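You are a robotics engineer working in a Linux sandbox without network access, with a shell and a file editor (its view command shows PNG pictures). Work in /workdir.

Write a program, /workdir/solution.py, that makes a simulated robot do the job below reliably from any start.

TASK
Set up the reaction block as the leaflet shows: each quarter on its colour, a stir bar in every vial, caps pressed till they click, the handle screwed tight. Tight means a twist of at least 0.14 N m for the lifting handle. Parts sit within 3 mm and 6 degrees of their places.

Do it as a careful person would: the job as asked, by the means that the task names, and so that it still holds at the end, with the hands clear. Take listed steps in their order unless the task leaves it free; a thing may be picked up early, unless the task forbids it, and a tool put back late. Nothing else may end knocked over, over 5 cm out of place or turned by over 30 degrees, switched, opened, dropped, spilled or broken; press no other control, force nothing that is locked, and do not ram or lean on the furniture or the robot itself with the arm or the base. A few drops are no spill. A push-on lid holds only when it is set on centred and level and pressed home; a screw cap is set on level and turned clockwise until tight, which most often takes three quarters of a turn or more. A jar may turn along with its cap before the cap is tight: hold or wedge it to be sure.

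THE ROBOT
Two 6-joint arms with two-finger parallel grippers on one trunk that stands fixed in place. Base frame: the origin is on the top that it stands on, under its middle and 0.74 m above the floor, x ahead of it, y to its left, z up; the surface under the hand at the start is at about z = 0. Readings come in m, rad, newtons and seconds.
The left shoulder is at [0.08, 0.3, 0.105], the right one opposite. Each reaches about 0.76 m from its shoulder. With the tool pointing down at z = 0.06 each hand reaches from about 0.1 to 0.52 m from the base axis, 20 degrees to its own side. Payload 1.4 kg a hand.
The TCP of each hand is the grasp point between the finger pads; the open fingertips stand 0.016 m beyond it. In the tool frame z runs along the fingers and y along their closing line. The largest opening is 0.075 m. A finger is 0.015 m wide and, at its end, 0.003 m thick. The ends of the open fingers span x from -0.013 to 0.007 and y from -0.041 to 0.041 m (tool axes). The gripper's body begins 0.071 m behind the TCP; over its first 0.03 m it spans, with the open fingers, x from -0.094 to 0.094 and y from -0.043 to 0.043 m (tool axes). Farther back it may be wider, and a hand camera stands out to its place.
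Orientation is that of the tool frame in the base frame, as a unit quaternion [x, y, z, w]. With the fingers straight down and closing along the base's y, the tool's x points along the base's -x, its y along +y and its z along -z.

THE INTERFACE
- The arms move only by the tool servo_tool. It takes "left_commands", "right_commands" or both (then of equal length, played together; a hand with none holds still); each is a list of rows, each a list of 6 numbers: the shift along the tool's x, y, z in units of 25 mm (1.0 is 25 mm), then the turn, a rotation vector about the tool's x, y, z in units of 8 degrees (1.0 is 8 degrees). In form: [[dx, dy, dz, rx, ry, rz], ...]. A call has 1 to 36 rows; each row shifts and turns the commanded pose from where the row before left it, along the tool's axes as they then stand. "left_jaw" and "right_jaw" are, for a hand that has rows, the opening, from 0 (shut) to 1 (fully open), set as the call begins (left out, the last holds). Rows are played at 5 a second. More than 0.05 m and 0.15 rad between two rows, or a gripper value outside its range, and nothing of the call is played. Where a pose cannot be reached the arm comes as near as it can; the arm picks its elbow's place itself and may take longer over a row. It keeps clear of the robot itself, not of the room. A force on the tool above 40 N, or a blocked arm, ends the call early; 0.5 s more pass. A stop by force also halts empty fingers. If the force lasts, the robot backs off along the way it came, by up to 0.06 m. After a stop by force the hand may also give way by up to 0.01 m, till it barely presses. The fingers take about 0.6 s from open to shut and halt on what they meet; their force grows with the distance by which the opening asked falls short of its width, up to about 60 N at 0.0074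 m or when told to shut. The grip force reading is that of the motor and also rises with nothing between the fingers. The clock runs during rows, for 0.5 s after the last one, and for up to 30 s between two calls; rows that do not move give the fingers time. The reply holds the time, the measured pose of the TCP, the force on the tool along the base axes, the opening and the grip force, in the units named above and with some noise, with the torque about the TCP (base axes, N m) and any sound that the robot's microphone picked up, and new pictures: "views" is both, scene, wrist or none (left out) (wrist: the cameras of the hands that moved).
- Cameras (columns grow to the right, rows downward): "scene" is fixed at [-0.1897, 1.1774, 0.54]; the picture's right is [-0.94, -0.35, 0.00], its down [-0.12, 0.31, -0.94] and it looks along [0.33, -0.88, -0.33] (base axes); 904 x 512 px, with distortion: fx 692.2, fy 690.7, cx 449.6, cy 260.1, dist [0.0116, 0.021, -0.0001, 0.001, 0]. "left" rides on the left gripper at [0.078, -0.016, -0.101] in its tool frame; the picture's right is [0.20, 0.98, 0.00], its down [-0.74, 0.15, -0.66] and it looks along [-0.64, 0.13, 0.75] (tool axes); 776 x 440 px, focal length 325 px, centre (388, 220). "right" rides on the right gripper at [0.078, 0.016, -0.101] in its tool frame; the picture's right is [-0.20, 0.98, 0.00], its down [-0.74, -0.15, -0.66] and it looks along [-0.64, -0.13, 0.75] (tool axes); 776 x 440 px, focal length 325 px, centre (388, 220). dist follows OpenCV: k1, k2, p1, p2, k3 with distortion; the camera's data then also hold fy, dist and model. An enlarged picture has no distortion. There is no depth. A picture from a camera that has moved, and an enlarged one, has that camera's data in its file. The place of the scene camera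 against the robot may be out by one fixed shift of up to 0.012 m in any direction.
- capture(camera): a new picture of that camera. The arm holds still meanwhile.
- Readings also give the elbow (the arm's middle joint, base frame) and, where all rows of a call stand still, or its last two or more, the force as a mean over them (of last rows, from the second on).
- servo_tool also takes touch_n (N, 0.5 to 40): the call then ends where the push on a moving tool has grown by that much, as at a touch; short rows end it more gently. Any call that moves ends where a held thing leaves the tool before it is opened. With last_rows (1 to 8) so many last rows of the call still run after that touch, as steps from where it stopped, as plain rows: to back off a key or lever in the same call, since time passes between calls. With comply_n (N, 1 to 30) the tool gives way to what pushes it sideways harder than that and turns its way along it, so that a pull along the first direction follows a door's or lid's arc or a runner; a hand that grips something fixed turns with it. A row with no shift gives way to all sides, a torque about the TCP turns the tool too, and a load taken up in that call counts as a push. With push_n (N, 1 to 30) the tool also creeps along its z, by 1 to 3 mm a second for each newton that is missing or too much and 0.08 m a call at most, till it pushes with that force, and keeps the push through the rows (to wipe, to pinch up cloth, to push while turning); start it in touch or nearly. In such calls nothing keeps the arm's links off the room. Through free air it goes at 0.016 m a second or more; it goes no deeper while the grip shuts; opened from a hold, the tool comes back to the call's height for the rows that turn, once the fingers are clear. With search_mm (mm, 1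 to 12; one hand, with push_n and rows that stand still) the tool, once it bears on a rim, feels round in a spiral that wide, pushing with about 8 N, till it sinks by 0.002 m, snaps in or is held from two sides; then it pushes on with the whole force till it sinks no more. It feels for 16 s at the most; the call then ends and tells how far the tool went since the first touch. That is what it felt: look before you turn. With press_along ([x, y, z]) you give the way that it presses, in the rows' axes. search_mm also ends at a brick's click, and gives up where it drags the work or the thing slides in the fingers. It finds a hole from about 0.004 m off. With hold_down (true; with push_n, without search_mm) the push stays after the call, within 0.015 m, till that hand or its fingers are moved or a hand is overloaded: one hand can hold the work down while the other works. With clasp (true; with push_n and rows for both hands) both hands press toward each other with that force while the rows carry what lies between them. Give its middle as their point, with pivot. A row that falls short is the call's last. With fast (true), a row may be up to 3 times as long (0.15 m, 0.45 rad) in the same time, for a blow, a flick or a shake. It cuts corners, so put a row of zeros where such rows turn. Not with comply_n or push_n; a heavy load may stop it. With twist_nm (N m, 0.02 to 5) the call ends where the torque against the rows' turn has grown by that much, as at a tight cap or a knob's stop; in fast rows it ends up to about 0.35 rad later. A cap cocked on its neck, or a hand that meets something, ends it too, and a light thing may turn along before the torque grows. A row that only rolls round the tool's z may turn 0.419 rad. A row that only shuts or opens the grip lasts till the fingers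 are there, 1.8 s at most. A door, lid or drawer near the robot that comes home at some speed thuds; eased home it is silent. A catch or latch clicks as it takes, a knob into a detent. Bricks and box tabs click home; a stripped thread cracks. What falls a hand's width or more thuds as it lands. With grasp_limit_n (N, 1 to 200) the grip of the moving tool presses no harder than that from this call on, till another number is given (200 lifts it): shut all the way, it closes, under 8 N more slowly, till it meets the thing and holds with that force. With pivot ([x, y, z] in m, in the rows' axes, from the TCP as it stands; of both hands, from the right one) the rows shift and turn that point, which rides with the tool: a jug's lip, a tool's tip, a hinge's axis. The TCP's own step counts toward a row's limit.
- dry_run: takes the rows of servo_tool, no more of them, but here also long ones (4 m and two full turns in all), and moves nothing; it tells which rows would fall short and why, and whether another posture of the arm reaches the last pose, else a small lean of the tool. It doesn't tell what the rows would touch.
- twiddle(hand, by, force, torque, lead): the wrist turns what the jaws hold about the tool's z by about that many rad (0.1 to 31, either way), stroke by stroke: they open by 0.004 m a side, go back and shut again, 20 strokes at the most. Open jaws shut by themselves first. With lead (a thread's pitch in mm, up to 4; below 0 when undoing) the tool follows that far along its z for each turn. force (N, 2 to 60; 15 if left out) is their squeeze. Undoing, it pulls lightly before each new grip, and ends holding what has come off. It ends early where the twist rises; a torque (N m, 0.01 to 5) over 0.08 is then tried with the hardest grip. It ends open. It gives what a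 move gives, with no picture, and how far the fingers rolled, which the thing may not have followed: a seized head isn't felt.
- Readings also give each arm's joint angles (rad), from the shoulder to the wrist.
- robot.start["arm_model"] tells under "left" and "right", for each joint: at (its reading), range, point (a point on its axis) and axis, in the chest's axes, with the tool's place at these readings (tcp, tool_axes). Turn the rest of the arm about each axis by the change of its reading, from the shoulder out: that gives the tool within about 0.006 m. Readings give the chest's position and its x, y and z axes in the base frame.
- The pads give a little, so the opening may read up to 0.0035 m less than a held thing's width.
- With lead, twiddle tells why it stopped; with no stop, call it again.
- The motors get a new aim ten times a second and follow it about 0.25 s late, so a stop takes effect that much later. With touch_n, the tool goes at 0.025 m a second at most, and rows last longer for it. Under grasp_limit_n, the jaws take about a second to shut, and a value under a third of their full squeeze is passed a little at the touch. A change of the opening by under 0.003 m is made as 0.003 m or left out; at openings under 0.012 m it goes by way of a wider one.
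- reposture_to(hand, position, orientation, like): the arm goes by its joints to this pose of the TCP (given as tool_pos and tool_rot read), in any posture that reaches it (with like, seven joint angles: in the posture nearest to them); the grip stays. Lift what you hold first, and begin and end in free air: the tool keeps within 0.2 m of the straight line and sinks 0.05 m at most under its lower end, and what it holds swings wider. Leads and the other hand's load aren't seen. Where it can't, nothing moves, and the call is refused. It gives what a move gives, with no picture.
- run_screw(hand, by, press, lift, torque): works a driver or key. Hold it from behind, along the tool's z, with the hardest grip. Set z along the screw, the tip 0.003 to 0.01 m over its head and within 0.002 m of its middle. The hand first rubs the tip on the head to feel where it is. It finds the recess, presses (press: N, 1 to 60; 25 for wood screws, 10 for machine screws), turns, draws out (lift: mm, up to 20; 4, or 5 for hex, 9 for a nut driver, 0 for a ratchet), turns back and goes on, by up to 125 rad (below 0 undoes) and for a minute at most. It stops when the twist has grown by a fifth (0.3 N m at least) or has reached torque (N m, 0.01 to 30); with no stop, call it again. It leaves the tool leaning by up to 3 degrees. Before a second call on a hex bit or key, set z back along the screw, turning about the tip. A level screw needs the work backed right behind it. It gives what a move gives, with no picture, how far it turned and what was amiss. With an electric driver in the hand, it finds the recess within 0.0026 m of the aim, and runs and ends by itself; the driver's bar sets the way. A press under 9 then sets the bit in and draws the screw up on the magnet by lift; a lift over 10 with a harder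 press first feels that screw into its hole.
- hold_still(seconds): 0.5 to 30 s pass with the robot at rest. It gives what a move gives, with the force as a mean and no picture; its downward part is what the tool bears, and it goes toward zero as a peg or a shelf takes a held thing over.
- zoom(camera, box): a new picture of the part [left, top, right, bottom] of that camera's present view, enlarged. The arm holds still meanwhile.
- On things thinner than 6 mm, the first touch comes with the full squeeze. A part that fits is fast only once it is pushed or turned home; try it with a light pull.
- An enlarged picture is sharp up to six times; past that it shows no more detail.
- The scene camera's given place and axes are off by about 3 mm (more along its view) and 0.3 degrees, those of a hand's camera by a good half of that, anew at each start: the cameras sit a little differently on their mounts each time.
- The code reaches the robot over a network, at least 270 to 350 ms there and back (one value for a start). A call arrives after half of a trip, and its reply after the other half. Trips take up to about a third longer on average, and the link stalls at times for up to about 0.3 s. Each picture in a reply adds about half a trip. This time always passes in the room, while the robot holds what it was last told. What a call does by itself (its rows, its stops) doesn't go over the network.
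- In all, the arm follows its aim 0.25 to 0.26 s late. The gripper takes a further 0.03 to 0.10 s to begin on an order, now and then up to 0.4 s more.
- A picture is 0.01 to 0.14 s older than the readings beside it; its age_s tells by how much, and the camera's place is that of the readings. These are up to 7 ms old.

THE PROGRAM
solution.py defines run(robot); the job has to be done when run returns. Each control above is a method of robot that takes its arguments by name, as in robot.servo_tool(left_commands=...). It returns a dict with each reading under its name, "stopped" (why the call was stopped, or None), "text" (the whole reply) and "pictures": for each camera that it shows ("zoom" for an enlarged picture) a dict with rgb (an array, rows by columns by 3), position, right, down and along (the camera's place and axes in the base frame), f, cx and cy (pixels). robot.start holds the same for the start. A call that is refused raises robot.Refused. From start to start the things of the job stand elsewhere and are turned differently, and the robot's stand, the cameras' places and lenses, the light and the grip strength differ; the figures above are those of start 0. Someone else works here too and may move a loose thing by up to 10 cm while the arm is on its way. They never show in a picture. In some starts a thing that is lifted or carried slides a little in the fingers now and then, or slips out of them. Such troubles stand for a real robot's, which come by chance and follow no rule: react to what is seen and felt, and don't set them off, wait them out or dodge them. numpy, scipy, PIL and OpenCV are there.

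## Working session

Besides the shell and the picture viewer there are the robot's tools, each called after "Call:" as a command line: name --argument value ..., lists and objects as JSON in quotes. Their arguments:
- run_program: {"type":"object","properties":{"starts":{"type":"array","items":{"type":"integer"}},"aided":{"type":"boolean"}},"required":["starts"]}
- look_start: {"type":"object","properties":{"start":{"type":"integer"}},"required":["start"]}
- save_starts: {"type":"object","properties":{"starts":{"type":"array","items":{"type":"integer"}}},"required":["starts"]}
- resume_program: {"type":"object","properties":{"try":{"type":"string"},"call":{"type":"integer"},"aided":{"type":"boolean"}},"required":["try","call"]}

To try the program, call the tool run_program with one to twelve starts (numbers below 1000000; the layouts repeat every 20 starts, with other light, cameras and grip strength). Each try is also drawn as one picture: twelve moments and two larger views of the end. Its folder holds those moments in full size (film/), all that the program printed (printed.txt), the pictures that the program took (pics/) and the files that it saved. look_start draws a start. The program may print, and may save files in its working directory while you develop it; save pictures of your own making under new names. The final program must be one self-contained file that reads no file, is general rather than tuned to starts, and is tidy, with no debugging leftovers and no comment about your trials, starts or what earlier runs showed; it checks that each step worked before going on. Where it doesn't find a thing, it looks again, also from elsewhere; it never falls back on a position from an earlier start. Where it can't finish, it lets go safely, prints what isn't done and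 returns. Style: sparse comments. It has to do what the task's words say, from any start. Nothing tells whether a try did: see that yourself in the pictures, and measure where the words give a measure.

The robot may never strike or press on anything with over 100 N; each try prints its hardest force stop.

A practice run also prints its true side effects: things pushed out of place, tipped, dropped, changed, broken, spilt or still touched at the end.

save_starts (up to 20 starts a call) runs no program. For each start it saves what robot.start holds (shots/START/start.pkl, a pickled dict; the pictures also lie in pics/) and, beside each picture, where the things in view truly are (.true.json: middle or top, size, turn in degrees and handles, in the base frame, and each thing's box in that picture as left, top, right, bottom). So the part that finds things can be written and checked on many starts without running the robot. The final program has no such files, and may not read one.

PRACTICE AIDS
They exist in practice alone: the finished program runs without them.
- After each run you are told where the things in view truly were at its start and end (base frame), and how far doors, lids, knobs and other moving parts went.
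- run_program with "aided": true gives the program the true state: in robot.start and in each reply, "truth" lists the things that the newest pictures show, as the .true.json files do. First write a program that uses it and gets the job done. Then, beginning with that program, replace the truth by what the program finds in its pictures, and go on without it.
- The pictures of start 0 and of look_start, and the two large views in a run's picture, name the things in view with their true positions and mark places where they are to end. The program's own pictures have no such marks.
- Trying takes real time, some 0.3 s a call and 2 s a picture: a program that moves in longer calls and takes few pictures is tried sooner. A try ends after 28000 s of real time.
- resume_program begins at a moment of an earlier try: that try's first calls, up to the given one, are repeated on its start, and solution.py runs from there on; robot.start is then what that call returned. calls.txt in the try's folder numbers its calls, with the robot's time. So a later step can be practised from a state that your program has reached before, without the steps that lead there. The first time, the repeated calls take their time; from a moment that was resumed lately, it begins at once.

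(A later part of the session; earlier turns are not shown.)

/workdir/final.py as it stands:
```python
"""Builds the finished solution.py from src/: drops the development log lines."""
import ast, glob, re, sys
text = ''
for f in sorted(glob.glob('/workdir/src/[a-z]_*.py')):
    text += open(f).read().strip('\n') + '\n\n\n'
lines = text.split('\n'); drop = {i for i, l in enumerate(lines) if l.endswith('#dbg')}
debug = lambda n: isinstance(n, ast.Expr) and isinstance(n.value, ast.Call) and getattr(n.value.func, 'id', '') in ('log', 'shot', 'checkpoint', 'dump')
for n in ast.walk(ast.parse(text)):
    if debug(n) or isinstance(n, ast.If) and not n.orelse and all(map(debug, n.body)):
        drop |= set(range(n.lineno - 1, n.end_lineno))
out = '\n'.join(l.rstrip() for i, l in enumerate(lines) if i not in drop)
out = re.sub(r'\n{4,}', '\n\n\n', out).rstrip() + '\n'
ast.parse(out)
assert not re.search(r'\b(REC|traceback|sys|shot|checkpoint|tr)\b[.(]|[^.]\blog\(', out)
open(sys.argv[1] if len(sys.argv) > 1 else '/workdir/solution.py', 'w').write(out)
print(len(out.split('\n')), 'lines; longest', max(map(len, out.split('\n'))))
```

Call:
run_program --starts '[100,101,103,104,106,107,108,109,111,113,118,119]' --aided true

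```text
start 100: the program ran to its end; ended at 705 s after 356 calls; force stops 0; side effects: none; picture: runs/021_start100/film.png
truly, at the start (base frame, m): round stirrer middle [0.219, 0.023, 0.059], turned -89.0 degrees; insulating ring middle [0.378, 0.38, 0.019], turned 174.0 degrees; red quarter block middle [0.366, 0.207, 0.023], turned -11.0 degrees; glass vial middle [0.391, -0.124, 0.037], turned -117.0 degrees; short stir bar middle [0.185, -0.135, 0.018], turned -90.0 degrees; yellow quarter block middle [0.186, 0.416, 0.023], turned -96.0 degrees; glass vial middle [0.199, -0.431, 0.031], turned -9.0 degrees; green quarter block middle [0.19, 0.19, 0.023], turned -90.0 degrees; glass vial middle [0.291, -0.43, 0.031], turned 143.0 degrees; short stir bar middle [0.185, -0.275, 0.018], turned -90.0 degrees; blue quarter block middle [0.243, 0.304, 0.023], turned -95.0 degrees; glass vial middle [0.232, -0.351, 0.037], turned -89.0 degrees; short stir bar middle [0.185, -0.345, 0.018], turned -90.0 degrees; temperature probe middle [0.264, 0.159, 0.056], turned -90.0 degrees; vial cap middle [0.24, -0.097, 0.012], turned -141.0 degrees; vial cap middle [0.297, -0.257, 0.012], turned -103.0 degrees
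truly, at the end (base frame, m): round stirrer middle [0.219, 0.023, 0.059], turned -89.0 degrees; insulating ring middle [0.242, 0.022, 0.08], turned 106.0 degrees; glass vial middle [0.391, -0.124, 0.037], turned -117.0 degrees; yellow quarter block middle [0.273, 0.054, 0.089], turned 1.0 degrees; glass vial middle [0.199, -0.431, 0.031], turned -9.0 degrees; green quarter block middle [0.209, 0.055, 0.089], turned 90.0 degrees; glass vial middle [0.291, -0.43, 0.031], turned 143.0 degrees; short stir bar middle [0.185, -0.275, 0.018], turned -90.0 degrees; blue quarter block middle [0.211, -0.009, 0.089], turned -179.0 degrees; glass vial middle [0.232, -0.351, 0.037], turned -89.0 degrees; short stir bar middle [0.185, -0.345, 0.018], turned -90.0 degrees; temperature probe middle [0.264, 0.159, 0.056], turned -90.0 degrees; vial cap middle [0.297, -0.257, 0.012], turned -103.0 degrees; lifting handle middle [-0.049, 0.155, 0.012], turned 108.0 degrees; red coupling middle [0.15, -0.488, 0.014], turned -126.0 degrees; blue coupling middle [0.15, 0.528, 0.014], turned 51.0 degrees
Stopped: a part was not found. Not done: lifting handle, vials, stir bars, caps, temperature probe.

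start 101: the program ran to its end; ended at 1834 s after 837 calls; force stops 0; side effects: none; picture: runs/021_start101/film.png
truly, at the start (base frame, m): round stirrer middle [0.326, 0.12, 0.059], turned -90.0 degrees; insulating ring middle [0.418, 0.448, 0.02], turned -90.0 degrees; red quarter block middle [0.46, 0.307, 0.023], turned 116.0 degrees; glass vial middle [0.419, -0.029, 0.037], turned -57.0 degrees; short stir bar middle [0.285, -0.035, 0.018], turned -90.0 degrees; glass vial middle [0.245, -0.225, 0.037], turned 119.0 degrees; short stir bar middle [0.285, -0.105, 0.018], turned -90.0 degrees; glass vial middle [0.199, -0.128, 0.013], turned -86.0 degrees; short stir bar middle [0.285, -0.175, 0.018], turned -90.0 degrees; glass vial middle [0.489, -0.195, 0.037], turned 44.0 degrees; short stir bar middle [0.285, -0.245, 0.018], turned -90.0 degrees; temperature probe middle [0.364, 0.26, 0.056], turned -90.0 degrees; vial cap middle [0.348, -0.001, 0.012], turned 7.0 degrees; vial cap middle [0.354, -0.303, 0.009], turned -133.0 degrees; vial cap middle [0.29, -0.293, 0.011], turned -73.0 degrees; vial cap middle [0.421, -0.245, 0.012], turned 130.0 degrees
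truly, at the end (base frame, m): round stirrer middle [0.325, 0.12, 0.059], turned -90.0 degrees; insulating ring middle [0.347, 0.12, 0.08], turned -141.0 degrees; red quarter block middle [0.379, 0.089, 0.089], turned -90.0 degrees; glass vial middle [0.321, 0.147, 0.108], turned 152.0 degrees; green quarter block middle [0.316, 0.152, 0.089], turned 90.0 degrees; blue quarter block middle [0.317, 0.089, 0.089], turned -180.0 degrees; glass vial middle [0.322, 0.094, 0.108], turned 45.0 degrees; temperature probe middle [0.116, 0.221, 0.005], turned -131.0 degrees; vial cap middle [0.322, 0.094, 0.137], turned -57.0 degrees; vial cap middle [0.321, 0.147, 0.137], turned 153.0 degrees; lifting handle middle [0.348, 0.12, 0.143], turned 19.0 degrees; blue coupling middle [0.25, -0.435, 0.014], turned -126.0 degrees; red coupling middle [0.25, -0.388, 0.014], turned -126.0 degrees; yellow coupling middle [0.25, -0.482, 0.014], turned -126.0 degrees; block board middle [0.37, 0.38, 0.018], turned -90.0 degrees; blue coupling middle [0.25, 0.628, 0.014], turned 51.0 degrees
Stopped: a part was not found. Not done: temperature probe.

start 103: the program ran to its end; ended at 629 s after 306 calls; force stops 0; side effects: none; picture: runs/021_start103/film.png
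truly, at the start (base frame, m): round stirrer middle [0.267, 0.069, 0.059], turned -91.0 degrees; insulating ring middle [0.38, 0.422, 0.02], turned -23.0 degrees; red quarter block middle [0.4, 0.25, 0.023], turned -90.0 degrees; yellow quarter block middle [0.235, 0.43, 0.023], turned -90.0 degrees; glass vial middle [0.281, -0.324, 0.037], turned 167.0 degrees; green quarter block middle [0.24, 0.24, 0.023], turned -90.0 degrees; glass vial middle [0.429, -0.375, 0.013], turned 1.0 degrees; blue quarter block middle [0.235, 0.335, 0.023], turned -90.0 degrees; glass vial middle [0.307, -0.138, 0.037], turned 18.0 degrees; short stir bar middle [0.231, -0.289, 0.018], turned -91.0 degrees; temperature probe middle [0.314, 0.209, 0.056], turned -90.0 degrees; vial cap middle [0.347, -0.073, 0.012], turned 50.0 degrees; vial cap middle [0.267, -0.275, 0.012], turned 78.0 degrees; vial cap middle [0.433, -0.199, 0.012], turned -128.0 degrees; vial cap middle [0.215, -0.341, 0.01], turned -133.0 degrees; lifting handle middle [0.315, 0.28, 0.043], turned -90.0 degrees
truly, at the end (base frame, m): round stirrer middle [0.199, 0.069, 0.059], turned -89.0 degrees; insulating ring middle [0.222, 0.069, 0.08], turned -100.0 degrees; red quarter block middle [0.254, 0.04, 0.089], turned -88.0 degrees; yellow quarter block middle [0.252, 0.103, 0.089], turned 1.0 degrees; glass vial middle [0.281, -0.324, 0.037], turned 167.0 degrees; green quarter block middle [0.189, 0.101, 0.089], turned 91.0 degrees; glass vial middle [0.429, -0.375, 0.013], turned 1.0 degrees; blue quarter block middle [0.19, 0.038, 0.089], turned -178.0 degrees; glass vial middle [0.307, -0.138, 0.037], turned 18.0 degrees; short stir bar middle [0.231, -0.289, 0.018], turned -91.0 degrees; temperature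 probe middle [0.315, 0.209, 0.056], turned -91.0 degrees; vial cap middle [0.267, -0.275, 0.012], turned 78.0 degrees; vial cap middle [0.433, -0.199, 0.012], turned -128.0 degrees; vial cap middle [0.215, -0.341, 0.01], turned -133.0 degrees; lifting handle middle [0.114, 0.268, 0.011], turned -94.0 degrees; red coupling middle [0.2, -0.438, 0.014], turned -124.0 degrees
Stopped: a part was not found. Not done: lifting handle, vials, stir bars, caps, temperature probe.

start 104: the program ran to its end; ended at 1677 s after 802 calls; force stops 0; side effects: none; picture: runs/021_start104/film.png
truly, at the start (base frame, m): round stirrer middle [0.329, 0.02, 0.059], turned -90.0 degrees; insulating ring middle [0.428, 0.385, 0.02], turned -85.0 degrees; red quarter block middle [0.471, 0.212, 0.023], turned 9.0 degrees; glass vial middle [0.55, -0.282, 0.013], turned 83.0 degrees; short stir bar middle [0.285, -0.135, 0.018], turned -90.0 degrees; yellow quarter block middle [0.256, 0.428, 0.023], turned -141.0 degrees; glass vial middle [0.387, -0.346, 0.037], turned 53.0 degrees; short stir bar middle [0.285, -0.205, 0.018], turned -90.0 degrees; green quarter block middle [0.247, 0.168, 0.023], turned -82.0 degrees; glass vial middle [0.481, -0.324, 0.037], turned -95.0 degrees; short stir bar middle [0.285, -0.275, 0.018], turned -90.0 degrees; blue quarter block middle [0.282, 0.326, 0.023], turned -50.0 degrees; glass vial middle [0.499, -0.416, 0.031], turned -143.0 degrees; short stir bar middle [0.285, -0.345, 0.018], turned -90.0 degrees; temperature probe middle [0.373, 0.156, 0.056], turned -90.0 degrees; vial cap middle [0.353, -0.112, 0.012], turned 140.0 degrees
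truly, at the end (base frame, m): round stirrer middle [0.329, 0.02, 0.059], turned -90.0 degrees; insulating ring middle [0.351, 0.02, 0.08], turned -133.0 degrees; red quarter block middle [0.383, -0.012, 0.089], turned -90.0 degrees; glass vial middle [0.377, -0.007, 0.108], turned 173.0 degrees; yellow quarter block middle [0.383, 0.052, 0.089], turned 0.0 degrees; glass vial middle [0.326, 0.046, 0.108], turned -18.0 degrees; green quarter block middle [0.32, 0.051, 0.089], turned 90.0 degrees; glass vial middle [0.377, 0.046, 0.108], turned 3.0 degrees; blue quarter block middle [0.32, -0.012, 0.089], turned 180.0 degrees; glass vial middle [0.325, -0.008, 0.108], turned -98.0 degrees; temperature probe middle [0.084, -0.259, 0.005], turned -54.0 degrees; vial cap middle [0.377, 0.046, 0.137], turned 36.0 degrees; vial cap middle [0.377, -0.007, 0.137], turned -62.0 degrees; vial cap middle [0.326, 0.046, 0.137], turned 71.0 degrees; vial cap middle [0.325, -0.008, 0.137], turned 2.0 degrees; lifting handle middle [0.352, 0.02, 0.143], turned -87.0 degrees
Stopped: a part was not found. Not done: temperature probe.

start 106: the program ran to its end; ended at 1692 s after 1030 calls; force stops 0; side effects: none; picture: runs/021_start106/film.png
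truly, at the start (base frame, m): round stirrer middle [0.311, 0.081, 0.059], turned -88.0 degrees; insulating ring middle [0.472, 0.438, 0.019], turned 61.0 degrees; red quarter block middle [0.45, 0.25, 0.023], turned -90.0 degrees; glass vial middle [0.458, -0.066, 0.037], turned -88.0 degrees; short stir bar middle [0.288, -0.073, 0.018], turned -88.0 degrees; yellow quarter block middle [0.285, 0.43, 0.023], turned -90.0 degrees; glass vial middle [0.26, -0.284, 0.037], turned -40.0 degrees; short stir bar middle [0.291, -0.143, 0.018], turned -88.0 degrees; green quarter block middle [0.29, 0.24, 0.023], turned -90.0 degrees; glass vial middle [0.253, -0.358, 0.031], turned -45.0 degrees; short stir bar middle [0.294, -0.213, 0.018], turned -88.0 degrees; glass vial middle [0.391, -0.266, 0.037], turned 121.0 degrees; short stir bar middle [0.297, -0.283, 0.018], turned -88.0 degrees; temperature probe middle [0.364, 0.209, 0.056], turned -90.0 degrees; vial cap middle [0.355, -0.07, 0.012], turned 137.0 degrees; vial cap middle [0.39, -0.151, 0.012], turned 91.0 degrees
truly, at the end (base frame, m): round stirrer middle [0.311, 0.081, 0.059], turned -88.0 degrees; insulating ring middle [0.334, 0.081, 0.08], turned 12.0 degrees; glass vial middle [0.458, -0.066, 0.037], turned -88.0 degrees; short stir bar middle [0.288, -0.073, 0.018], turned -88.0 degrees; glass vial middle [0.26, -0.284, 0.037], turned -40.0 degrees; short stir bar middle [0.291, -0.143, 0.018], turned -88.0 degrees; green quarter block middle [0.302, 0.112, 0.089], turned 92.0 degrees; glass vial middle [0.253, -0.358, 0.031], turned -45.0 degrees; short stir bar middle [0.294, -0.213, 0.018], turned -88.0 degrees; blue quarter block middle [0.303, 0.048, 0.089], turned -178.0 degrees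; glass vial middle [0.391, -0.266, 0.037], turned 121.0 degrees; short stir bar middle [0.297, -0.283, 0.018], turned -88.0 degrees; temperature probe middle [0.364, 0.209, 0.056], turned -90.0 degrees; vial cap middle [0.355, -0.07, 0.012], turned 137.0 degrees; vial cap middle [0.39, -0.151, 0.012], turned 91.0 degrees; vial cap middle [0.323, -0.368, 0.006], turned 162.0 degrees
Stopped: a part was not found. Not done: lifting handle, vials, stir bars, caps, temperature probe.

start 107: the program ran to its end; ended at 1421 s after 659 calls; force stops 0; side effects: none; picture: runs/021_start107/film.png
truly, at the start (base frame, m): round stirrer middle [0.31, 0.121, 0.059], turned -98.0 degrees; insulating ring middle [0.463, 0.47, 0.02], turned 156.0 degrees; red quarter block middle [0.45, 0.303, 0.023], turned 52.0 degrees; glass vial middle [0.445, -0.034, 0.037], turned -90.0 degrees; yellow quarter block middle [0.242, 0.499, 0.023], turned 166.0 degrees; glass vial middle [0.404, -0.128, 0.037], turned -169.0 degrees; short stir bar middle [0.276, -0.104, 0.018], turned -90.0 degrees; green quarter block middle [0.29, 0.29, 0.023], turned -90.0 degrees; glass vial middle [0.448, -0.317, 0.031], turned 3.0 degrees; short stir bar middle [0.276, -0.174, 0.018], turned -90.0 degrees; blue quarter block middle [0.248, 0.387, 0.023], turned -145.0 degrees; glass vial middle [0.358, -0.152, 0.037], turned 78.0 degrees; short stir bar middle [0.276, -0.244, 0.018], turned -90.0 degrees; temperature probe middle [0.364, 0.259, 0.056], turned -90.0 degrees; vial cap middle [0.372, -0.021, 0.012], turned 34.0 degrees; vial cap middle [0.48, -0.165, 0.012], turned 50.0 degrees
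truly, at the end (base frame, m): round stirrer middle [0.31, 0.121, 0.059], turned -98.0 degrees; insulating ring middle [0.332, 0.118, 0.08], turned 96.0 degrees; red quarter block middle [0.359, 0.082, 0.089], turned -98.0 degrees; glass vial middle [0.362, 0.14, 0.108], turned 159.0 degrees; yellow quarter block middle [0.368, 0.145, 0.089], turned -8.0 degrees; glass vial middle [0.354, 0.087, 0.108], turned -4.0 degrees; green quarter block middle [0.305, 0.154, 0.089], turned 82.0 degrees; glass vial middle [0.303, 0.095, 0.108], turned 40.0 degrees; blue quarter block middle [0.297, 0.091, 0.089], turned 173.0 degrees; glass vial middle [0.309, 0.149, 0.108], turned 101.0 degrees; temperature probe middle [0.335, 0.064, 0.127], turned -82.0 degrees; vial cap middle [0.362, 0.14, 0.137], turned 60.0 degrees; vial cap middle [0.354, 0.087, 0.137], turned 126.0 degrees; vial cap middle [0.309, 0.149, 0.137], turned 54.0 degrees; vial cap middle [0.303, 0.095, 0.137], turned 37.0 degrees; lifting handle middle [0.332, 0.118, 0.143], turned 63.0 degrees

start 108: the program ran to its end; ended at 1383 s after 656 calls; force stops 0; side effects: none; picture: runs/021_start108/film.png
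truly, at the start (base frame, m): round stirrer middle [0.321, 0.116, 0.059], turned -87.0 degrees; insulating ring middle [0.408, 0.531, 0.02], turned 89.0 degrees; red quarter block middle [0.431, 0.307, 0.023], turned 85.0 degrees; glass vial middle [0.498, -0.03, 0.037], turned -98.0 degrees; glass vial middle [0.486, -0.091, 0.037], turned 115.0 degrees; green quarter block middle [0.29, 0.29, 0.023], turned -90.0 degrees; glass vial middle [0.254, -0.331, 0.031], turned 158.0 degrees; blue quarter block middle [0.285, 0.385, 0.023], turned -90.0 degrees; glass vial middle [0.319, -0.284, 0.037], turned 115.0 degrees; short stir bar middle [0.285, -0.245, 0.018], turned -90.0 degrees; temperature probe middle [0.364, 0.259, 0.056], turned -90.0 degrees; vial cap middle [0.462, -0.32, 0.006], turned 52.0 degrees; vial cap middle [0.375, -0.187, 0.012], turned -146.0 degrees; vial cap middle [0.389, -0.298, 0.01], turned -162.0 degrees; lifting handle middle [0.365, 0.33, 0.043], turned -90.0 degrees; block board middle [0.37, 0.38, 0.018], turned -90.0 degrees
truly, at the end (base frame, m): round stirrer middle [0.321, 0.116, 0.059], turned -87.0 degrees; insulating ring middle [0.343, 0.116, 0.08], turned 18.0 degrees; red quarter block middle [0.377, 0.088, 0.089], turned -87.0 degrees; glass vial middle [0.317, 0.142, 0.108], turned -112.0 degrees; yellow quarter block middle [0.373, 0.15, 0.089], turned 3.0 degrees; glass vial middle [0.369, 0.144, 0.108], turned 51.0 degrees; green quarter block middle [0.31, 0.147, 0.089], turned 93.0 degrees; glass vial middle [0.372, 0.093, 0.108], turned -141.0 degrees; blue quarter block middle [0.313, 0.083, 0.089], turned -177.0 degrees; glass vial middle [0.319, 0.089, 0.108], turned 162.0 degrees; temperature probe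 middle [0.355, 0.065, 0.127], turned -47.0 degrees; vial cap middle [0.369, 0.144, 0.137], turned -45.0 degrees; vial cap middle [0.319, 0.089, 0.137], turned 108.0 degrees; vial cap middle [0.317, 0.142, 0.137], turned -139.0 degrees; vial cap middle [0.372, 0.093, 0.137], turned 30.0 degrees; lifting handle middle [0.343, 0.117, 0.143], turned -86.0 degrees

start 109: the program ran to its end; ended at 1568 s after 724 calls; force stops 0; side effects: none; picture: runs/021_start109/film.png
truly, at the start (base frame, m): round stirrer middle [0.326, 0.12, 0.059], turned -90.0 degrees; insulating ring middle [0.475, 0.436, 0.02], turned 89.0 degrees; red quarter block middle [0.452, 0.296, 0.023], turned -124.0 degrees; glass vial middle [0.484, -0.046, 0.037], turned 30.0 degrees; short stir bar middle [0.285, -0.035, 0.018], turned -90.0 degrees; yellow quarter block middle [0.252, 0.504, 0.023], turned 179.0 degrees; glass vial middle [0.475, -0.146, 0.037], turned 119.0 degrees; short stir bar middle [0.285, -0.105, 0.018], turned -90.0 degrees; green quarter block middle [0.236, 0.263, 0.023], turned 60.0 degrees; glass vial middle [0.202, -0.258, 0.013], turned 90.0 degrees; blue quarter block middle [0.257, 0.41, 0.023], turned 15.0 degrees; glass vial middle [0.477, -0.213, 0.037], turned 92.0 degrees; temperature probe middle [0.353, 0.252, 0.056], turned -87.0 degrees; vial cap middle [0.36, -0.205, 0.012], turned -56.0 degrees; vial cap middle [0.416, -0.324, 0.006], turned 177.0 degrees; lifting handle middle [0.351, 0.322, 0.043], turned -87.0 degrees
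truly, at the end (base frame, m): round stirrer middle [0.378, 0.128, 0.059], turned -90.0 degrees; insulating ring middle [0.4, 0.129, 0.08], turned 39.0 degrees; red quarter block middle [0.431, 0.097, 0.089], turned -90.0 degrees; glass vial middle [0.427, 0.154, 0.108], turned -27.0 degrees; yellow quarter block middle [0.432, 0.16, 0.089], turned 1.0 degrees; glass vial middle [0.374, 0.156, 0.108], turned 143.0 degrees; green quarter block middle [0.369, 0.16, 0.089], turned 90.0 degrees; glass vial middle [0.373, 0.102, 0.108], turned 21.0 degrees; blue quarter block middle [0.368, 0.097, 0.089], turned 180.0 degrees; glass vial middle [0.426, 0.103, 0.108], turned -103.0 degrees; temperature probe middle [0.409, 0.077, 0.127], turned -82.0 degrees; vial cap middle [0.427, 0.154, 0.137], turned 108.0 degrees; vial cap middle [0.426, 0.103, 0.137], turned 9.0 degrees; vial cap middle [0.374, 0.156, 0.137], turned -99.0 degrees; vial cap middle [0.373, 0.102, 0.137], turned 178.0 degrees; lifting handle middle [0.4, 0.129, 0.143], turned -116.0 degrees

start 111: the program ran to its end; ended at 1703 s after 802 calls; force stops 0; side effects: none; picture: runs/021_start111/film.png
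truly, at the start (base frame, m): round stirrer middle [0.326, 0.07, 0.059], turned -90.0 degrees; insulating ring middle [0.49, 0.402, 0.02], turned -96.0 degrees; red quarter block middle [0.45, 0.25, 0.023], turned -90.0 degrees; glass vial middle [0.407, -0.101, 0.037], turned 176.0 degrees; short stir bar middle [0.285, -0.085, 0.018], turned -90.0 degrees; yellow quarter block middle [0.285, 0.43, 0.023], turned -90.0 degrees; glass vial middle [0.47, -0.378, 0.013], turned -178.0 degrees; short stir bar middle [0.285, -0.155, 0.018], turned -90.0 degrees; green quarter block middle [0.251, 0.217, 0.023], turned -83.0 degrees; glass vial middle [0.373, -0.285, 0.037], turned 93.0 degrees; short stir bar middle [0.285, -0.225, 0.018], turned -90.0 degrees; blue quarter block middle [0.286, 0.309, 0.023], turned -127.0 degrees; glass vial middle [0.266, -0.381, 0.031], turned -30.0 degrees; short stir bar middle [0.285, -0.295, 0.018], turned -90.0 degrees; temperature probe middle [0.364, 0.209, 0.056], turned -90.0 degrees; vial cap middle [0.385, -0.05, 0.012], turned 171.0 degrees
truly, at the end (base frame, m): round stirrer middle [0.325, 0.07, 0.059], turned -90.0 degrees; insulating ring middle [0.348, 0.071, 0.08], turned -146.0 degrees; red quarter block middle [0.38, 0.039, 0.089], turned -90.0 degrees; glass vial middle [0.373, 0.095, 0.108], turned 79.0 degrees; yellow quarter block middle [0.379, 0.101, 0.089], turned 0.0 degrees; glass vial middle [0.322, 0.043, 0.108], turned -72.0 degrees; short stir bar middle [0.373, 0.097, 0.084], turned 168.0 degrees; green quarter block middle [0.316, 0.102, 0.089], turned 90.0 degrees; blue quarter block middle [0.316, 0.038, 0.089], turned 180.0 degrees; glass vial middle [0.321, 0.096, 0.108], turned -113.0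 degrees; temperature probe middle [0.337, 0.171, 0.007], turned -24.0 degrees; vial cap middle [0.373, 0.095, 0.137], turned 52.0 degrees; vial cap middle [0.322, 0.043, 0.137], turned 80.0 degrees; vial cap middle [0.321, 0.096, 0.137], turned 157.0 degrees; lifting handle middle [0.348, 0.07, 0.143], turned -24.0 degrees; red coupling middle [0.25, -0.438, 0.014], turned -126.0 degrees
Stopped: a part is out of reach. Not done: temperature probe.

start 113: the program ran to its end; ended at 1855 s after 873 calls; force stops 0; side effects: none; picture: runs/021_start113/film.png
truly, at the start (base frame, m): round stirrer middle [0.308, 0.122, 0.059], turned -94.0 degrees; insulating ring middle [0.425, 0.499, 0.02], turned -92.0 degrees; red quarter block middle [0.46, 0.366, 0.023], turned -15.0 degrees; glass vial middle [0.455, -0.035, 0.037], turned -90.0 degrees; short stir bar middle [0.285, -0.035, 0.018], turned -90.0 degrees; yellow quarter block middle [0.275, 0.52, 0.023], turned -165.0 degrees; glass vial middle [0.374, -0.232, 0.037], turned -62.0 degrees; short stir bar middle [0.285, -0.105, 0.018], turned -90.0 degrees; green quarter block middle [0.301, 0.288, 0.023], turned -88.0 degrees; glass vial middle [0.361, -0.326, 0.031], turned -175.0 degrees; short stir bar middle [0.285, -0.175, 0.018], turned -90.0 degrees; blue quarter block middle [0.294, 0.383, 0.023], turned -88.0 degrees; glass vial middle [0.499, -0.28, 0.037], turned 63.0 degrees; short stir bar middle [0.285, -0.245, 0.018], turned -90.0 degrees; temperature probe middle [0.376, 0.26, 0.056], turned -88.0 degrees; vial cap middle [0.367, -0.009, 0.012], turned 132.0 degrees
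truly, at the end (base frame, m): round stirrer middle [0.308, 0.122, 0.059], turned -94.0 degrees; insulating ring middle [0.33, 0.121, 0.08], turned -157.0 degrees; red quarter block middle [0.359, 0.088, 0.089], turned -94.0 degrees; glass vial middle [0.358, 0.145, 0.108], turned -80.0 degrees; yellow quarter block middle [0.363, 0.151, 0.089], turned -3.0 degrees; glass vial middle [0.306, 0.149, 0.108], turned -142.0 degrees; short stir bar middle [0.359, 0.144, 0.084], turned -180.0 degrees; green quarter block middle [0.301, 0.154, 0.089], turned 87.0 degrees; glass vial middle [0.302, 0.097, 0.108], turned -124.0 degrees; short stir bar middle [0.308, 0.148, 0.084], turned -169.0 degrees; blue quarter block middle [0.296, 0.091, 0.089], turned 176.0 degrees; glass vial middle [0.354, 0.093, 0.108], turned 157.0 degrees; temperature probe middle [0.305, 0.238, 0.009], turned 125.0 degrees; vial cap middle [0.358, 0.145, 0.137], turned 14.0 degrees; vial cap middle [0.354, 0.093, 0.137], turned -107.0 degrees; vial cap middle [0.302, 0.097, 0.137], turned 60.0 degrees
Stopped: a part is out of reach. Not done: temperature probe.

start 118: the program ran to its end; ended at 1889 s after 886 calls; force stops 0; side effects: none; picture: runs/021_start118/film.png
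truly, at the start (base frame, m): round stirrer middle [0.324, 0.163, 0.059], turned -91.0 degrees; insulating ring middle [0.468, 0.526, 0.019], turned 176.0 degrees; red quarter block middle [0.427, 0.377, 0.023], turned 18.0 degrees; glass vial middle [0.496, 0.047, 0.037], turned -66.0 degrees; short stir bar middle [0.285, 0.015, 0.018], turned -90.0 degrees; glass vial middle [0.312, -0.28, 0.031], turned 62.0 degrees; short stir bar middle [0.285, -0.055, 0.018], turned -90.0 degrees; green quarter block middle [0.234, 0.302, 0.023], turned -145.0 degrees; glass vial middle [0.245, -0.207, 0.037], turned -31.0 degrees; short stir bar middle [0.285, -0.125, 0.018], turned -90.0 degrees; blue quarter block middle [0.268, 0.424, 0.023], turned -88.0 degrees; glass vial middle [0.49, -0.192, 0.037], turned -3.0 degrees; temperature probe middle [0.35, 0.301, 0.056], turned -88.0 degrees; vial cap middle [0.37, 0.015, 0.012], turned -90.0 degrees; vial cap middle [0.506, -0.091, 0.01], turned -56.0 degrees; vial cap middle [0.483, -0.284, 0.006], turned 133.0 degrees
truly, at the end (base frame, m): round stirrer middle [0.399, 0.171, 0.059], turned -92.0 degrees; insulating ring middle [0.421, 0.171, 0.08], turned 124.0 degrees; red quarter block middle [0.451, 0.137, 0.089], turned -92.0 degrees; glass vial middle [0.448, 0.195, 0.108], turned -172.0 degrees; yellow quarter block middle [0.453, 0.201, 0.089], turned -2.0 degrees; glass vial middle [0.394, 0.146, 0.108], turned 124.0 degrees; green quarter block middle [0.391, 0.203, 0.089], turned 88.0 degrees; glass vial middle [0.396, 0.198, 0.108], turned 10.0 degrees; blue quarter block middle [0.388, 0.141, 0.089], turned 177.0 degrees; glass vial middle [0.446, 0.143, 0.108], turned 69.0 degrees; temperature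 probe middle [0.426, 0.118, 0.127], turned 127.0 degrees; vial cap middle [0.448, 0.195, 0.137], turned -18.0 degrees; vial cap middle [0.394, 0.146, 0.137], turned -19.0 degrees; vial cap middle [0.446, 0.143, 0.137], turned -46.0 degrees; vial cap middle [0.396, 0.198, 0.137], turned 175.0 degrees; lifting handle middle [0.421, 0.17, 0.143], turned -90.0 degrees

start 119: the program ran to its end; ended at 1272 s after 563 calls; force stops 0; side effects: none; picture: runs/021_start119/film.png
truly, at the start (base frame, m): round stirrer middle [0.219, -0.035, 0.059], turned -94.0 degrees; insulating ring middle [0.408, 0.335, 0.02], turned -102.0 degrees; red quarter block middle [0.4, 0.15, 0.023], turned -90.0 degrees; glass vial middle [0.498, -0.303, 0.013], turned 90.0 degrees; yellow quarter block middle [0.191, 0.347, 0.023], turned 62.0 degrees; glass vial middle [0.198, -0.282, 0.037], turned -88.0 degrees; short stir bar middle [0.235, -0.255, 0.018], turned -90.0 degrees; green quarter block middle [0.197, 0.141, 0.023], turned 30.0 degrees; glass vial middle [0.353, -0.477, 0.031], turned -83.0 degrees; short stir bar middle [0.235, -0.325, 0.018], turned -90.0 degrees; blue quarter block middle [0.235, 0.235, 0.023], turned -90.0 degrees; glass vial middle [0.369, -0.201, 0.037], turned -39.0 degrees; short stir bar middle [0.235, -0.395, 0.018], turned -90.0 degrees; temperature probe middle [0.314, 0.109, 0.056], turned -90.0 degrees; vial cap middle [0.32, -0.185, 0.012], turned -90.0 degrees; vial cap middle [0.279, -0.271, 0.012], turned 3.0 degrees
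truly, at the end (base frame, m): round stirrer middle [0.219, -0.035, 0.059], turned -94.0 degrees; insulating ring middle [0.241, -0.036, 0.08], turned -175.0 degrees; red quarter block middle [0.27, -0.07, 0.089], turned -94.0 degrees; glass vial middle [0.265, -0.064, 0.108], turned -157.0 degrees; yellow quarter block middle [0.276, -0.008, 0.089], turned -5.0 degrees; glass vial middle [0.218, -0.009, 0.108], turned -66.0 degrees; short stir bar middle [0.214, -0.061, 0.084], turned 98.0 degrees; green quarter block middle [0.213, -0.004, 0.089], turned 86.0 degrees; glass vial middle [0.27, -0.012, 0.108], turned -43.0 degrees; short stir bar middle [0.217, -0.011, 0.084], turned 84.0 degrees; blue quarter block middle [0.208, -0.066, 0.089], turned 176.0 degrees; glass vial middle [0.214, -0.06, 0.108], turned -20.0 degrees; temperature probe middle [0.314, 0.109, 0.056], turned -90.0 degrees; vial cap middle [0.321, -0.185, 0.012], turned -90.0 degrees; vial cap middle [0.28, -0.271, 0.012], turned 2.0 degrees; vial cap middle [0.187, -0.333, 0.011], turned 52.0 degrees
Stopped: a part is out of reach. Not done: stir bars, caps, temperature probe.
```

```bash
cd /workdir && python3 final.py && python3 dev/lint.py solution.py && wc -l solution.py && ls runs | tail -15 && wc -l src/*.py
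```

```text
2418 lines; longest 140
unused in edges {'eye'}
never read set() set()
undefined set()
long []
2417 solution.py
020_start65
020_start70
020_start72
021_start100
021_start101
021_start103
021_start104
021_start106
021_start107
021_start108
021_start109
021_start111
021_start113
021_start118
021_start119
   148 src/a_kin.py
   297 src/b_shapes.py
    81 src/c_view.py
   191 src/d_fit.py
    55 src/dbg.py
   241 src/e_arm.py
   154 src/f_room.py
   312 src/g_find.py
   173 src/h_cell.py
   267 src/i_plan.py
   601 src/j_job.py
  2520 total
```

```bash
cd /workdir && for s in 100 101 103 104 106 111 113 119; do echo "== $s"; grep -E "CHAOS|LOST|seek|TROUBLE|PLAN|Hopeless:|STOPPED" runs/021_start$s/log.txt | grep -v "torque grew" | cut -c1-170 | tail -12; done
```

```text
== 100
[210 423 cpu47] LOST Quarter [212.203 398.393  65.645]
[215 431 cpu47] seek 0 None ([0.194, 0.459, 0.017], 0)
[217 433 cpu55] seek 1 (array([0.202, 0.47 , 0.017]), np.float64(0.9792264127631655), np.float64(0.98)) ([0.194, 0.459, 0.017], 0)
[217 433 cpu57] PLAN Quarter yellow 6.1173 left [201.817 469.929  17.31 ] tilt 22.5 relay [ 304. -148.    6.]
[234 475 cpu57] PLAN Quarter yellow 2.3171 left [ 304. -148.   23.] tilt 30.0  [278.833  50.031  70.772]
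[267 522 cpu59] PLAN Handle black 0.527 left [277.654 230.432  37.731] tilt 22.5  [253.255  23.45  104.893]
[277 541 cpu60] CHAOS Handle [257.773  29.428 164.361]
[279 546 cpu60] LOST Handle [257.773  29.428 164.361]
[284 553 cpu60] seek 0 None None
[286 557 cpu62] seek 1 None None
[288 562 cpu64] seek 2 None None
<run_path>.Hopeless: a part was not found
== 101
[647 1450 cpu174] PLAN Cap orange 3.6254 right [ 285.564 -298.672    5.833] tilt 45.0  [379.374  88.634 126.739]
[662 1490 cpu177] TROUBLE the part slid in the fingers
[684 1527 cpu185] PLAN Cap orange 3.1681 right [ 419.849 -252.958    3.077] tilt 7.5 relay [344. -56.   6.]
[702 1563 cpu188] PLAN Cap orange 0.963 left [344. -56.  12.] tilt 22.5  [328.052 141.667 127.417]
[726 1610 cpu191] PLAN Cap orange 1.5652 right [ 350.334 -310.474    0.388] tilt 30.0  [327.195  89.804 127.387]
[748 1651 cpu194] PLAN Probe orange 0.7968 left [373.221 254.101  51.862] tilt 30.0  [360.501  63.143  73.049]
[758 1673 cpu195] CHAOS Probe [378.777 237.684 142.313]
[760 1676 cpu195] LOST Probe [378.792 237.658 142.332]
[765 1683 cpu195] seek 0 None ([0.116, 0.221, 0.005], 87)
[767 1686 cpu198] seek 1 None ([0.116, 0.221, 0.005], 87)
[769 1692 cpu201] seek 2 None ([0.116, 0.221, 0.005], 87)
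<run_path>.Hopeless: a part was not found
== 103
[182 396 cpu51] PLAN Quarter yellow 1.866 left [368. 432.  23.] tilt 15.0  [244.764  98.168  75.151]
[203 428 cpu53] PLAN Handle black 0.4805 left [310.799 282.028  42.632] tilt 22.5  [219.846  70.929 109.241]
[212 444 cpu54] CHAOS Handle [303.257 283.866 165.184]
[214 448 cpu54] LOST Handle [303.012 283.882 166.09 ]
[219 457 cpu54] seek 0 None ([0.113, 0.265, 0.011], 82)
[221 460 cpu56] seek 1 (array([0.1  , 0.268, 0.008]), np.float64(84.55529979303058), np.float64(0.66)) ([0.113, 0.265, 0.011], 82)
[221 460 cpu61] PLAN Handle black 3.556 left [100.191 268.307   8.101] tilt 60.0  [219.846  70.929 109.241]
[229 479 cpu61] TROUBLE the grip failed
[229 479 cpu65] PLAN Handle black 3.7658 left [105.195 264.635  15.63 ] tilt 75.0  [219.846  70.929 109.241]
[235 493 cpu65] STOPPED stopped in row 6 (left hand): the held thing left the tool; the commanded pose is now the measured one
[235 493 cpu65] LOST Handle [104.763 264.379  52.575]
<run_path>.Hopeless: a part was not found
== 104
[608 1299 cpu169] TROUBLE a part had shifted
[608 1299 cpu174] PLAN Cap orange 3.031 left [ 355.295 -108.704   10.787] tilt 15.0  [376.005  51.467 129.599]
[632 1351 cpu186] PLAN Cap orange 3.0294 right [ 421.857 -233.676    6.684] tilt 37.5  [377.137  -1.894 129.666]
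[658 1402 cpu192] PLAN Cap orange 2.6613 right [ 351.974 -266.638    8.714] tilt 22.5  [323.615  50.538 130.105]
[685 1457 cpu197] PLAN Cap orange 1.2525 right [ 382.915 -429.565    2.345] tilt 22.5  [325.667  -2.696 130.164]
[711 1501 cpu202] PLAN Probe orange 0.9215 right [370.497 160.611  53.693] tilt 37.5  [360.489 -27.489  75.961]
[722 1520 cpu202] CHAOS Probe [351.205   8.576 274.25 ]
[724 1524 cpu202] LOST Probe [352.195   7.645 274.257]
[729 1531 cpu203] seek 0 None ([0.084, -0.259, 0.005], 87)
[731 1534 cpu204] seek 1 None ([0.084, -0.259, 0.005], 87)
[733 1540 cpu206] seek 2 None ([0.084, -0.259, 0.005], 87)
<run_path>.Hopeless: a part was not found
== 106
[255 526 cpu62] PLAN Handle black 1.8925 left [256.605 494.555   6.653] tilt 60.0  [342.069  72.614 103.05 ]
[948 1519 cpu67] TROUBLE the handle did not get tight
[948 1519 cpu70] PLAN Handle black inf left [341.43   72.568 143.148] tilt 30.0  [342.069  72.614 103.05 ]
[951 1525 cpu70] seek 0 None None
[953 1529 cpu72] seek 1 (array([ 0.201, -0.033,  0.14 ]), np.float64(86.24405856250532), np.float64(0.52)) None
[953 1529 cpu72] TROUBLE a part is out of reach
[953 1529 cpu73] PLAN Handle black 1.3436 left [201.042 -32.832 140.092] tilt 30.0  [342.069  72.614 103.05 ]
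[958 1540 cpu73] seek 0 None None
[960 1544 cpu75] seek 1 None None
[962 1549 cpu77] seek 2 None None
[962 1549 cpu77] TROUBLE a part was not where it had been
<run_path>.Hopeless: a part was not found
== 111
[788 1672 cpu236] seek 0 None ([0.337, 0.171, 0.007], 91)
[790 1674 cpu238] seek 1 (array([0.329, 0.164, 0.007]), np.float64(88.3312287473977), np.float64(0.8)) ([0.337, 0.171, 0.007], 91)
[790 1674 cpu238] TROUBLE a part is out of reach
[790 1674 cpu239] PLAN Probe orange inf left [329.266 164.018   7.224] tilt 30.0  [349.361  10.763  76.351]
[793 1681 cpu239] seek 0 None ([0.337, 0.171, 0.007], 91)
[795 1685 cpu242] seek 1 (array([0.33 , 0.165, 0.012]), np.float64(91.34083471375895), np.float64(0.78)) ([0.337, 0.171, 0.007], 91)
[795 1685 cpu242] TROUBLE a part is out of reach
[795 1685 cpu243] PLAN Probe orange inf left [329.704 165.14   11.921] tilt 30.0  [349.361  10.763  76.351]
[798 1692 cpu243] seek 0 None ([0.337, 0.171, 0.007], 91)
[800 1695 cpu246] seek 1 (array([0.33 , 0.164, 0.008]), np.float64(89.30579560170891), np.float64(0.79)) ([0.337, 0.171, 0.007], 91)
[800 1695 cpu246] TROUBLE a part is out of reach
<run_path>.Hopeless: a part is out of reach
== 113
[859 1824 cpu230] seek 0 None ([0.305, 0.238, 0.009], 93)
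[861 1827 cpu232] seek 1 (array([0.308, 0.235, 0.004]), np.float64(84.47016019361791), np.float64(0.81)) ([0.305, 0.238, 0.009], 93)
[861 1827 cpu232] TROUBLE a part is out of reach
[861 1827 cpu233] PLAN Probe orange inf left [308.212 234.944   3.867] tilt 30.0  [338.649  67.633  74.524]
[864 1834 cpu233] seek 0 None ([0.305, 0.238, 0.009], 93)
[866 1838 cpu236] seek 1 (array([0.308, 0.236, 0.008]), np.float64(91.4687695516959), np.float64(0.79)) ([0.305, 0.238, 0.009], 93)
[866 1838 cpu236] TROUBLE a part is out of reach
[866 1838 cpu237] PLAN Probe orange inf left [307.571 236.093   8.484] tilt 30.0  [338.649  67.633  74.524]
[869 1844 cpu237] seek 0 None ([0.305, 0.238, 0.009], 93)
[871 1848 cpu240] seek 1 (array([0.308, 0.237, 0.005]), np.float64(89.67566489889212), np.float64(0.78)) ([0.305, 0.238, 0.009], 93)
[871 1848 cpu240] TROUBLE a part is out of reach
<run_path>.Hopeless: a part is out of reach
== 119
[552 1248 cpu183] seek 0 (array([ 0.253, -0.132,  0.003]), np.float64(0.4138593105036315), np.float64(0.79)) ([0.26, -0.131, 0.004], 45)
[552 1248 cpu183] TROUBLE a part is out of reach
[552 1248 cpu185] PLAN Bar label inf left [ 252.699 -132.45     3.076] tilt 37.5  [261.102 -65.001 147.704]
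[555 1254 cpu186] seek 0 (array([ 0.253, -0.133,  0.004]), np.float64(0.25644758693010056), np.float64(0.83)) ([0.26, -0.131, 0.004], 45)
[555 1254 cpu186] TROUBLE a part is out of reach
[555 1254 cpu188] PLAN Bar label inf left [ 253.032 -132.579    3.513] tilt 37.5  [261.102 -65.001 147.704]
[558 1260 cpu189] seek 0 (array([ 0.253, -0.133,  0.004]), np.float64(0.21570638758002658), np.float64(0.81)) ([0.26, -0.131, 0.004], 45)
[558 1260 cpu189] TROUBLE a part is out of reach
[558 1260 cpu191] PLAN Bar label inf left [ 253.341 -132.665    3.79 ] tilt 37.5  [261.102 -65.001 147.704]
[561 1266 cpu192] seek 0 (array([ 0.252, -0.133,  0.004]), np.float64(0.06384477676590947), np.float64(0.89)) ([0.26, -0.131, 0.004], 45)
[561 1266 cpu192] TROUBLE a part is out of reach
<run_path>.Hopeless: a part is out of reach
```

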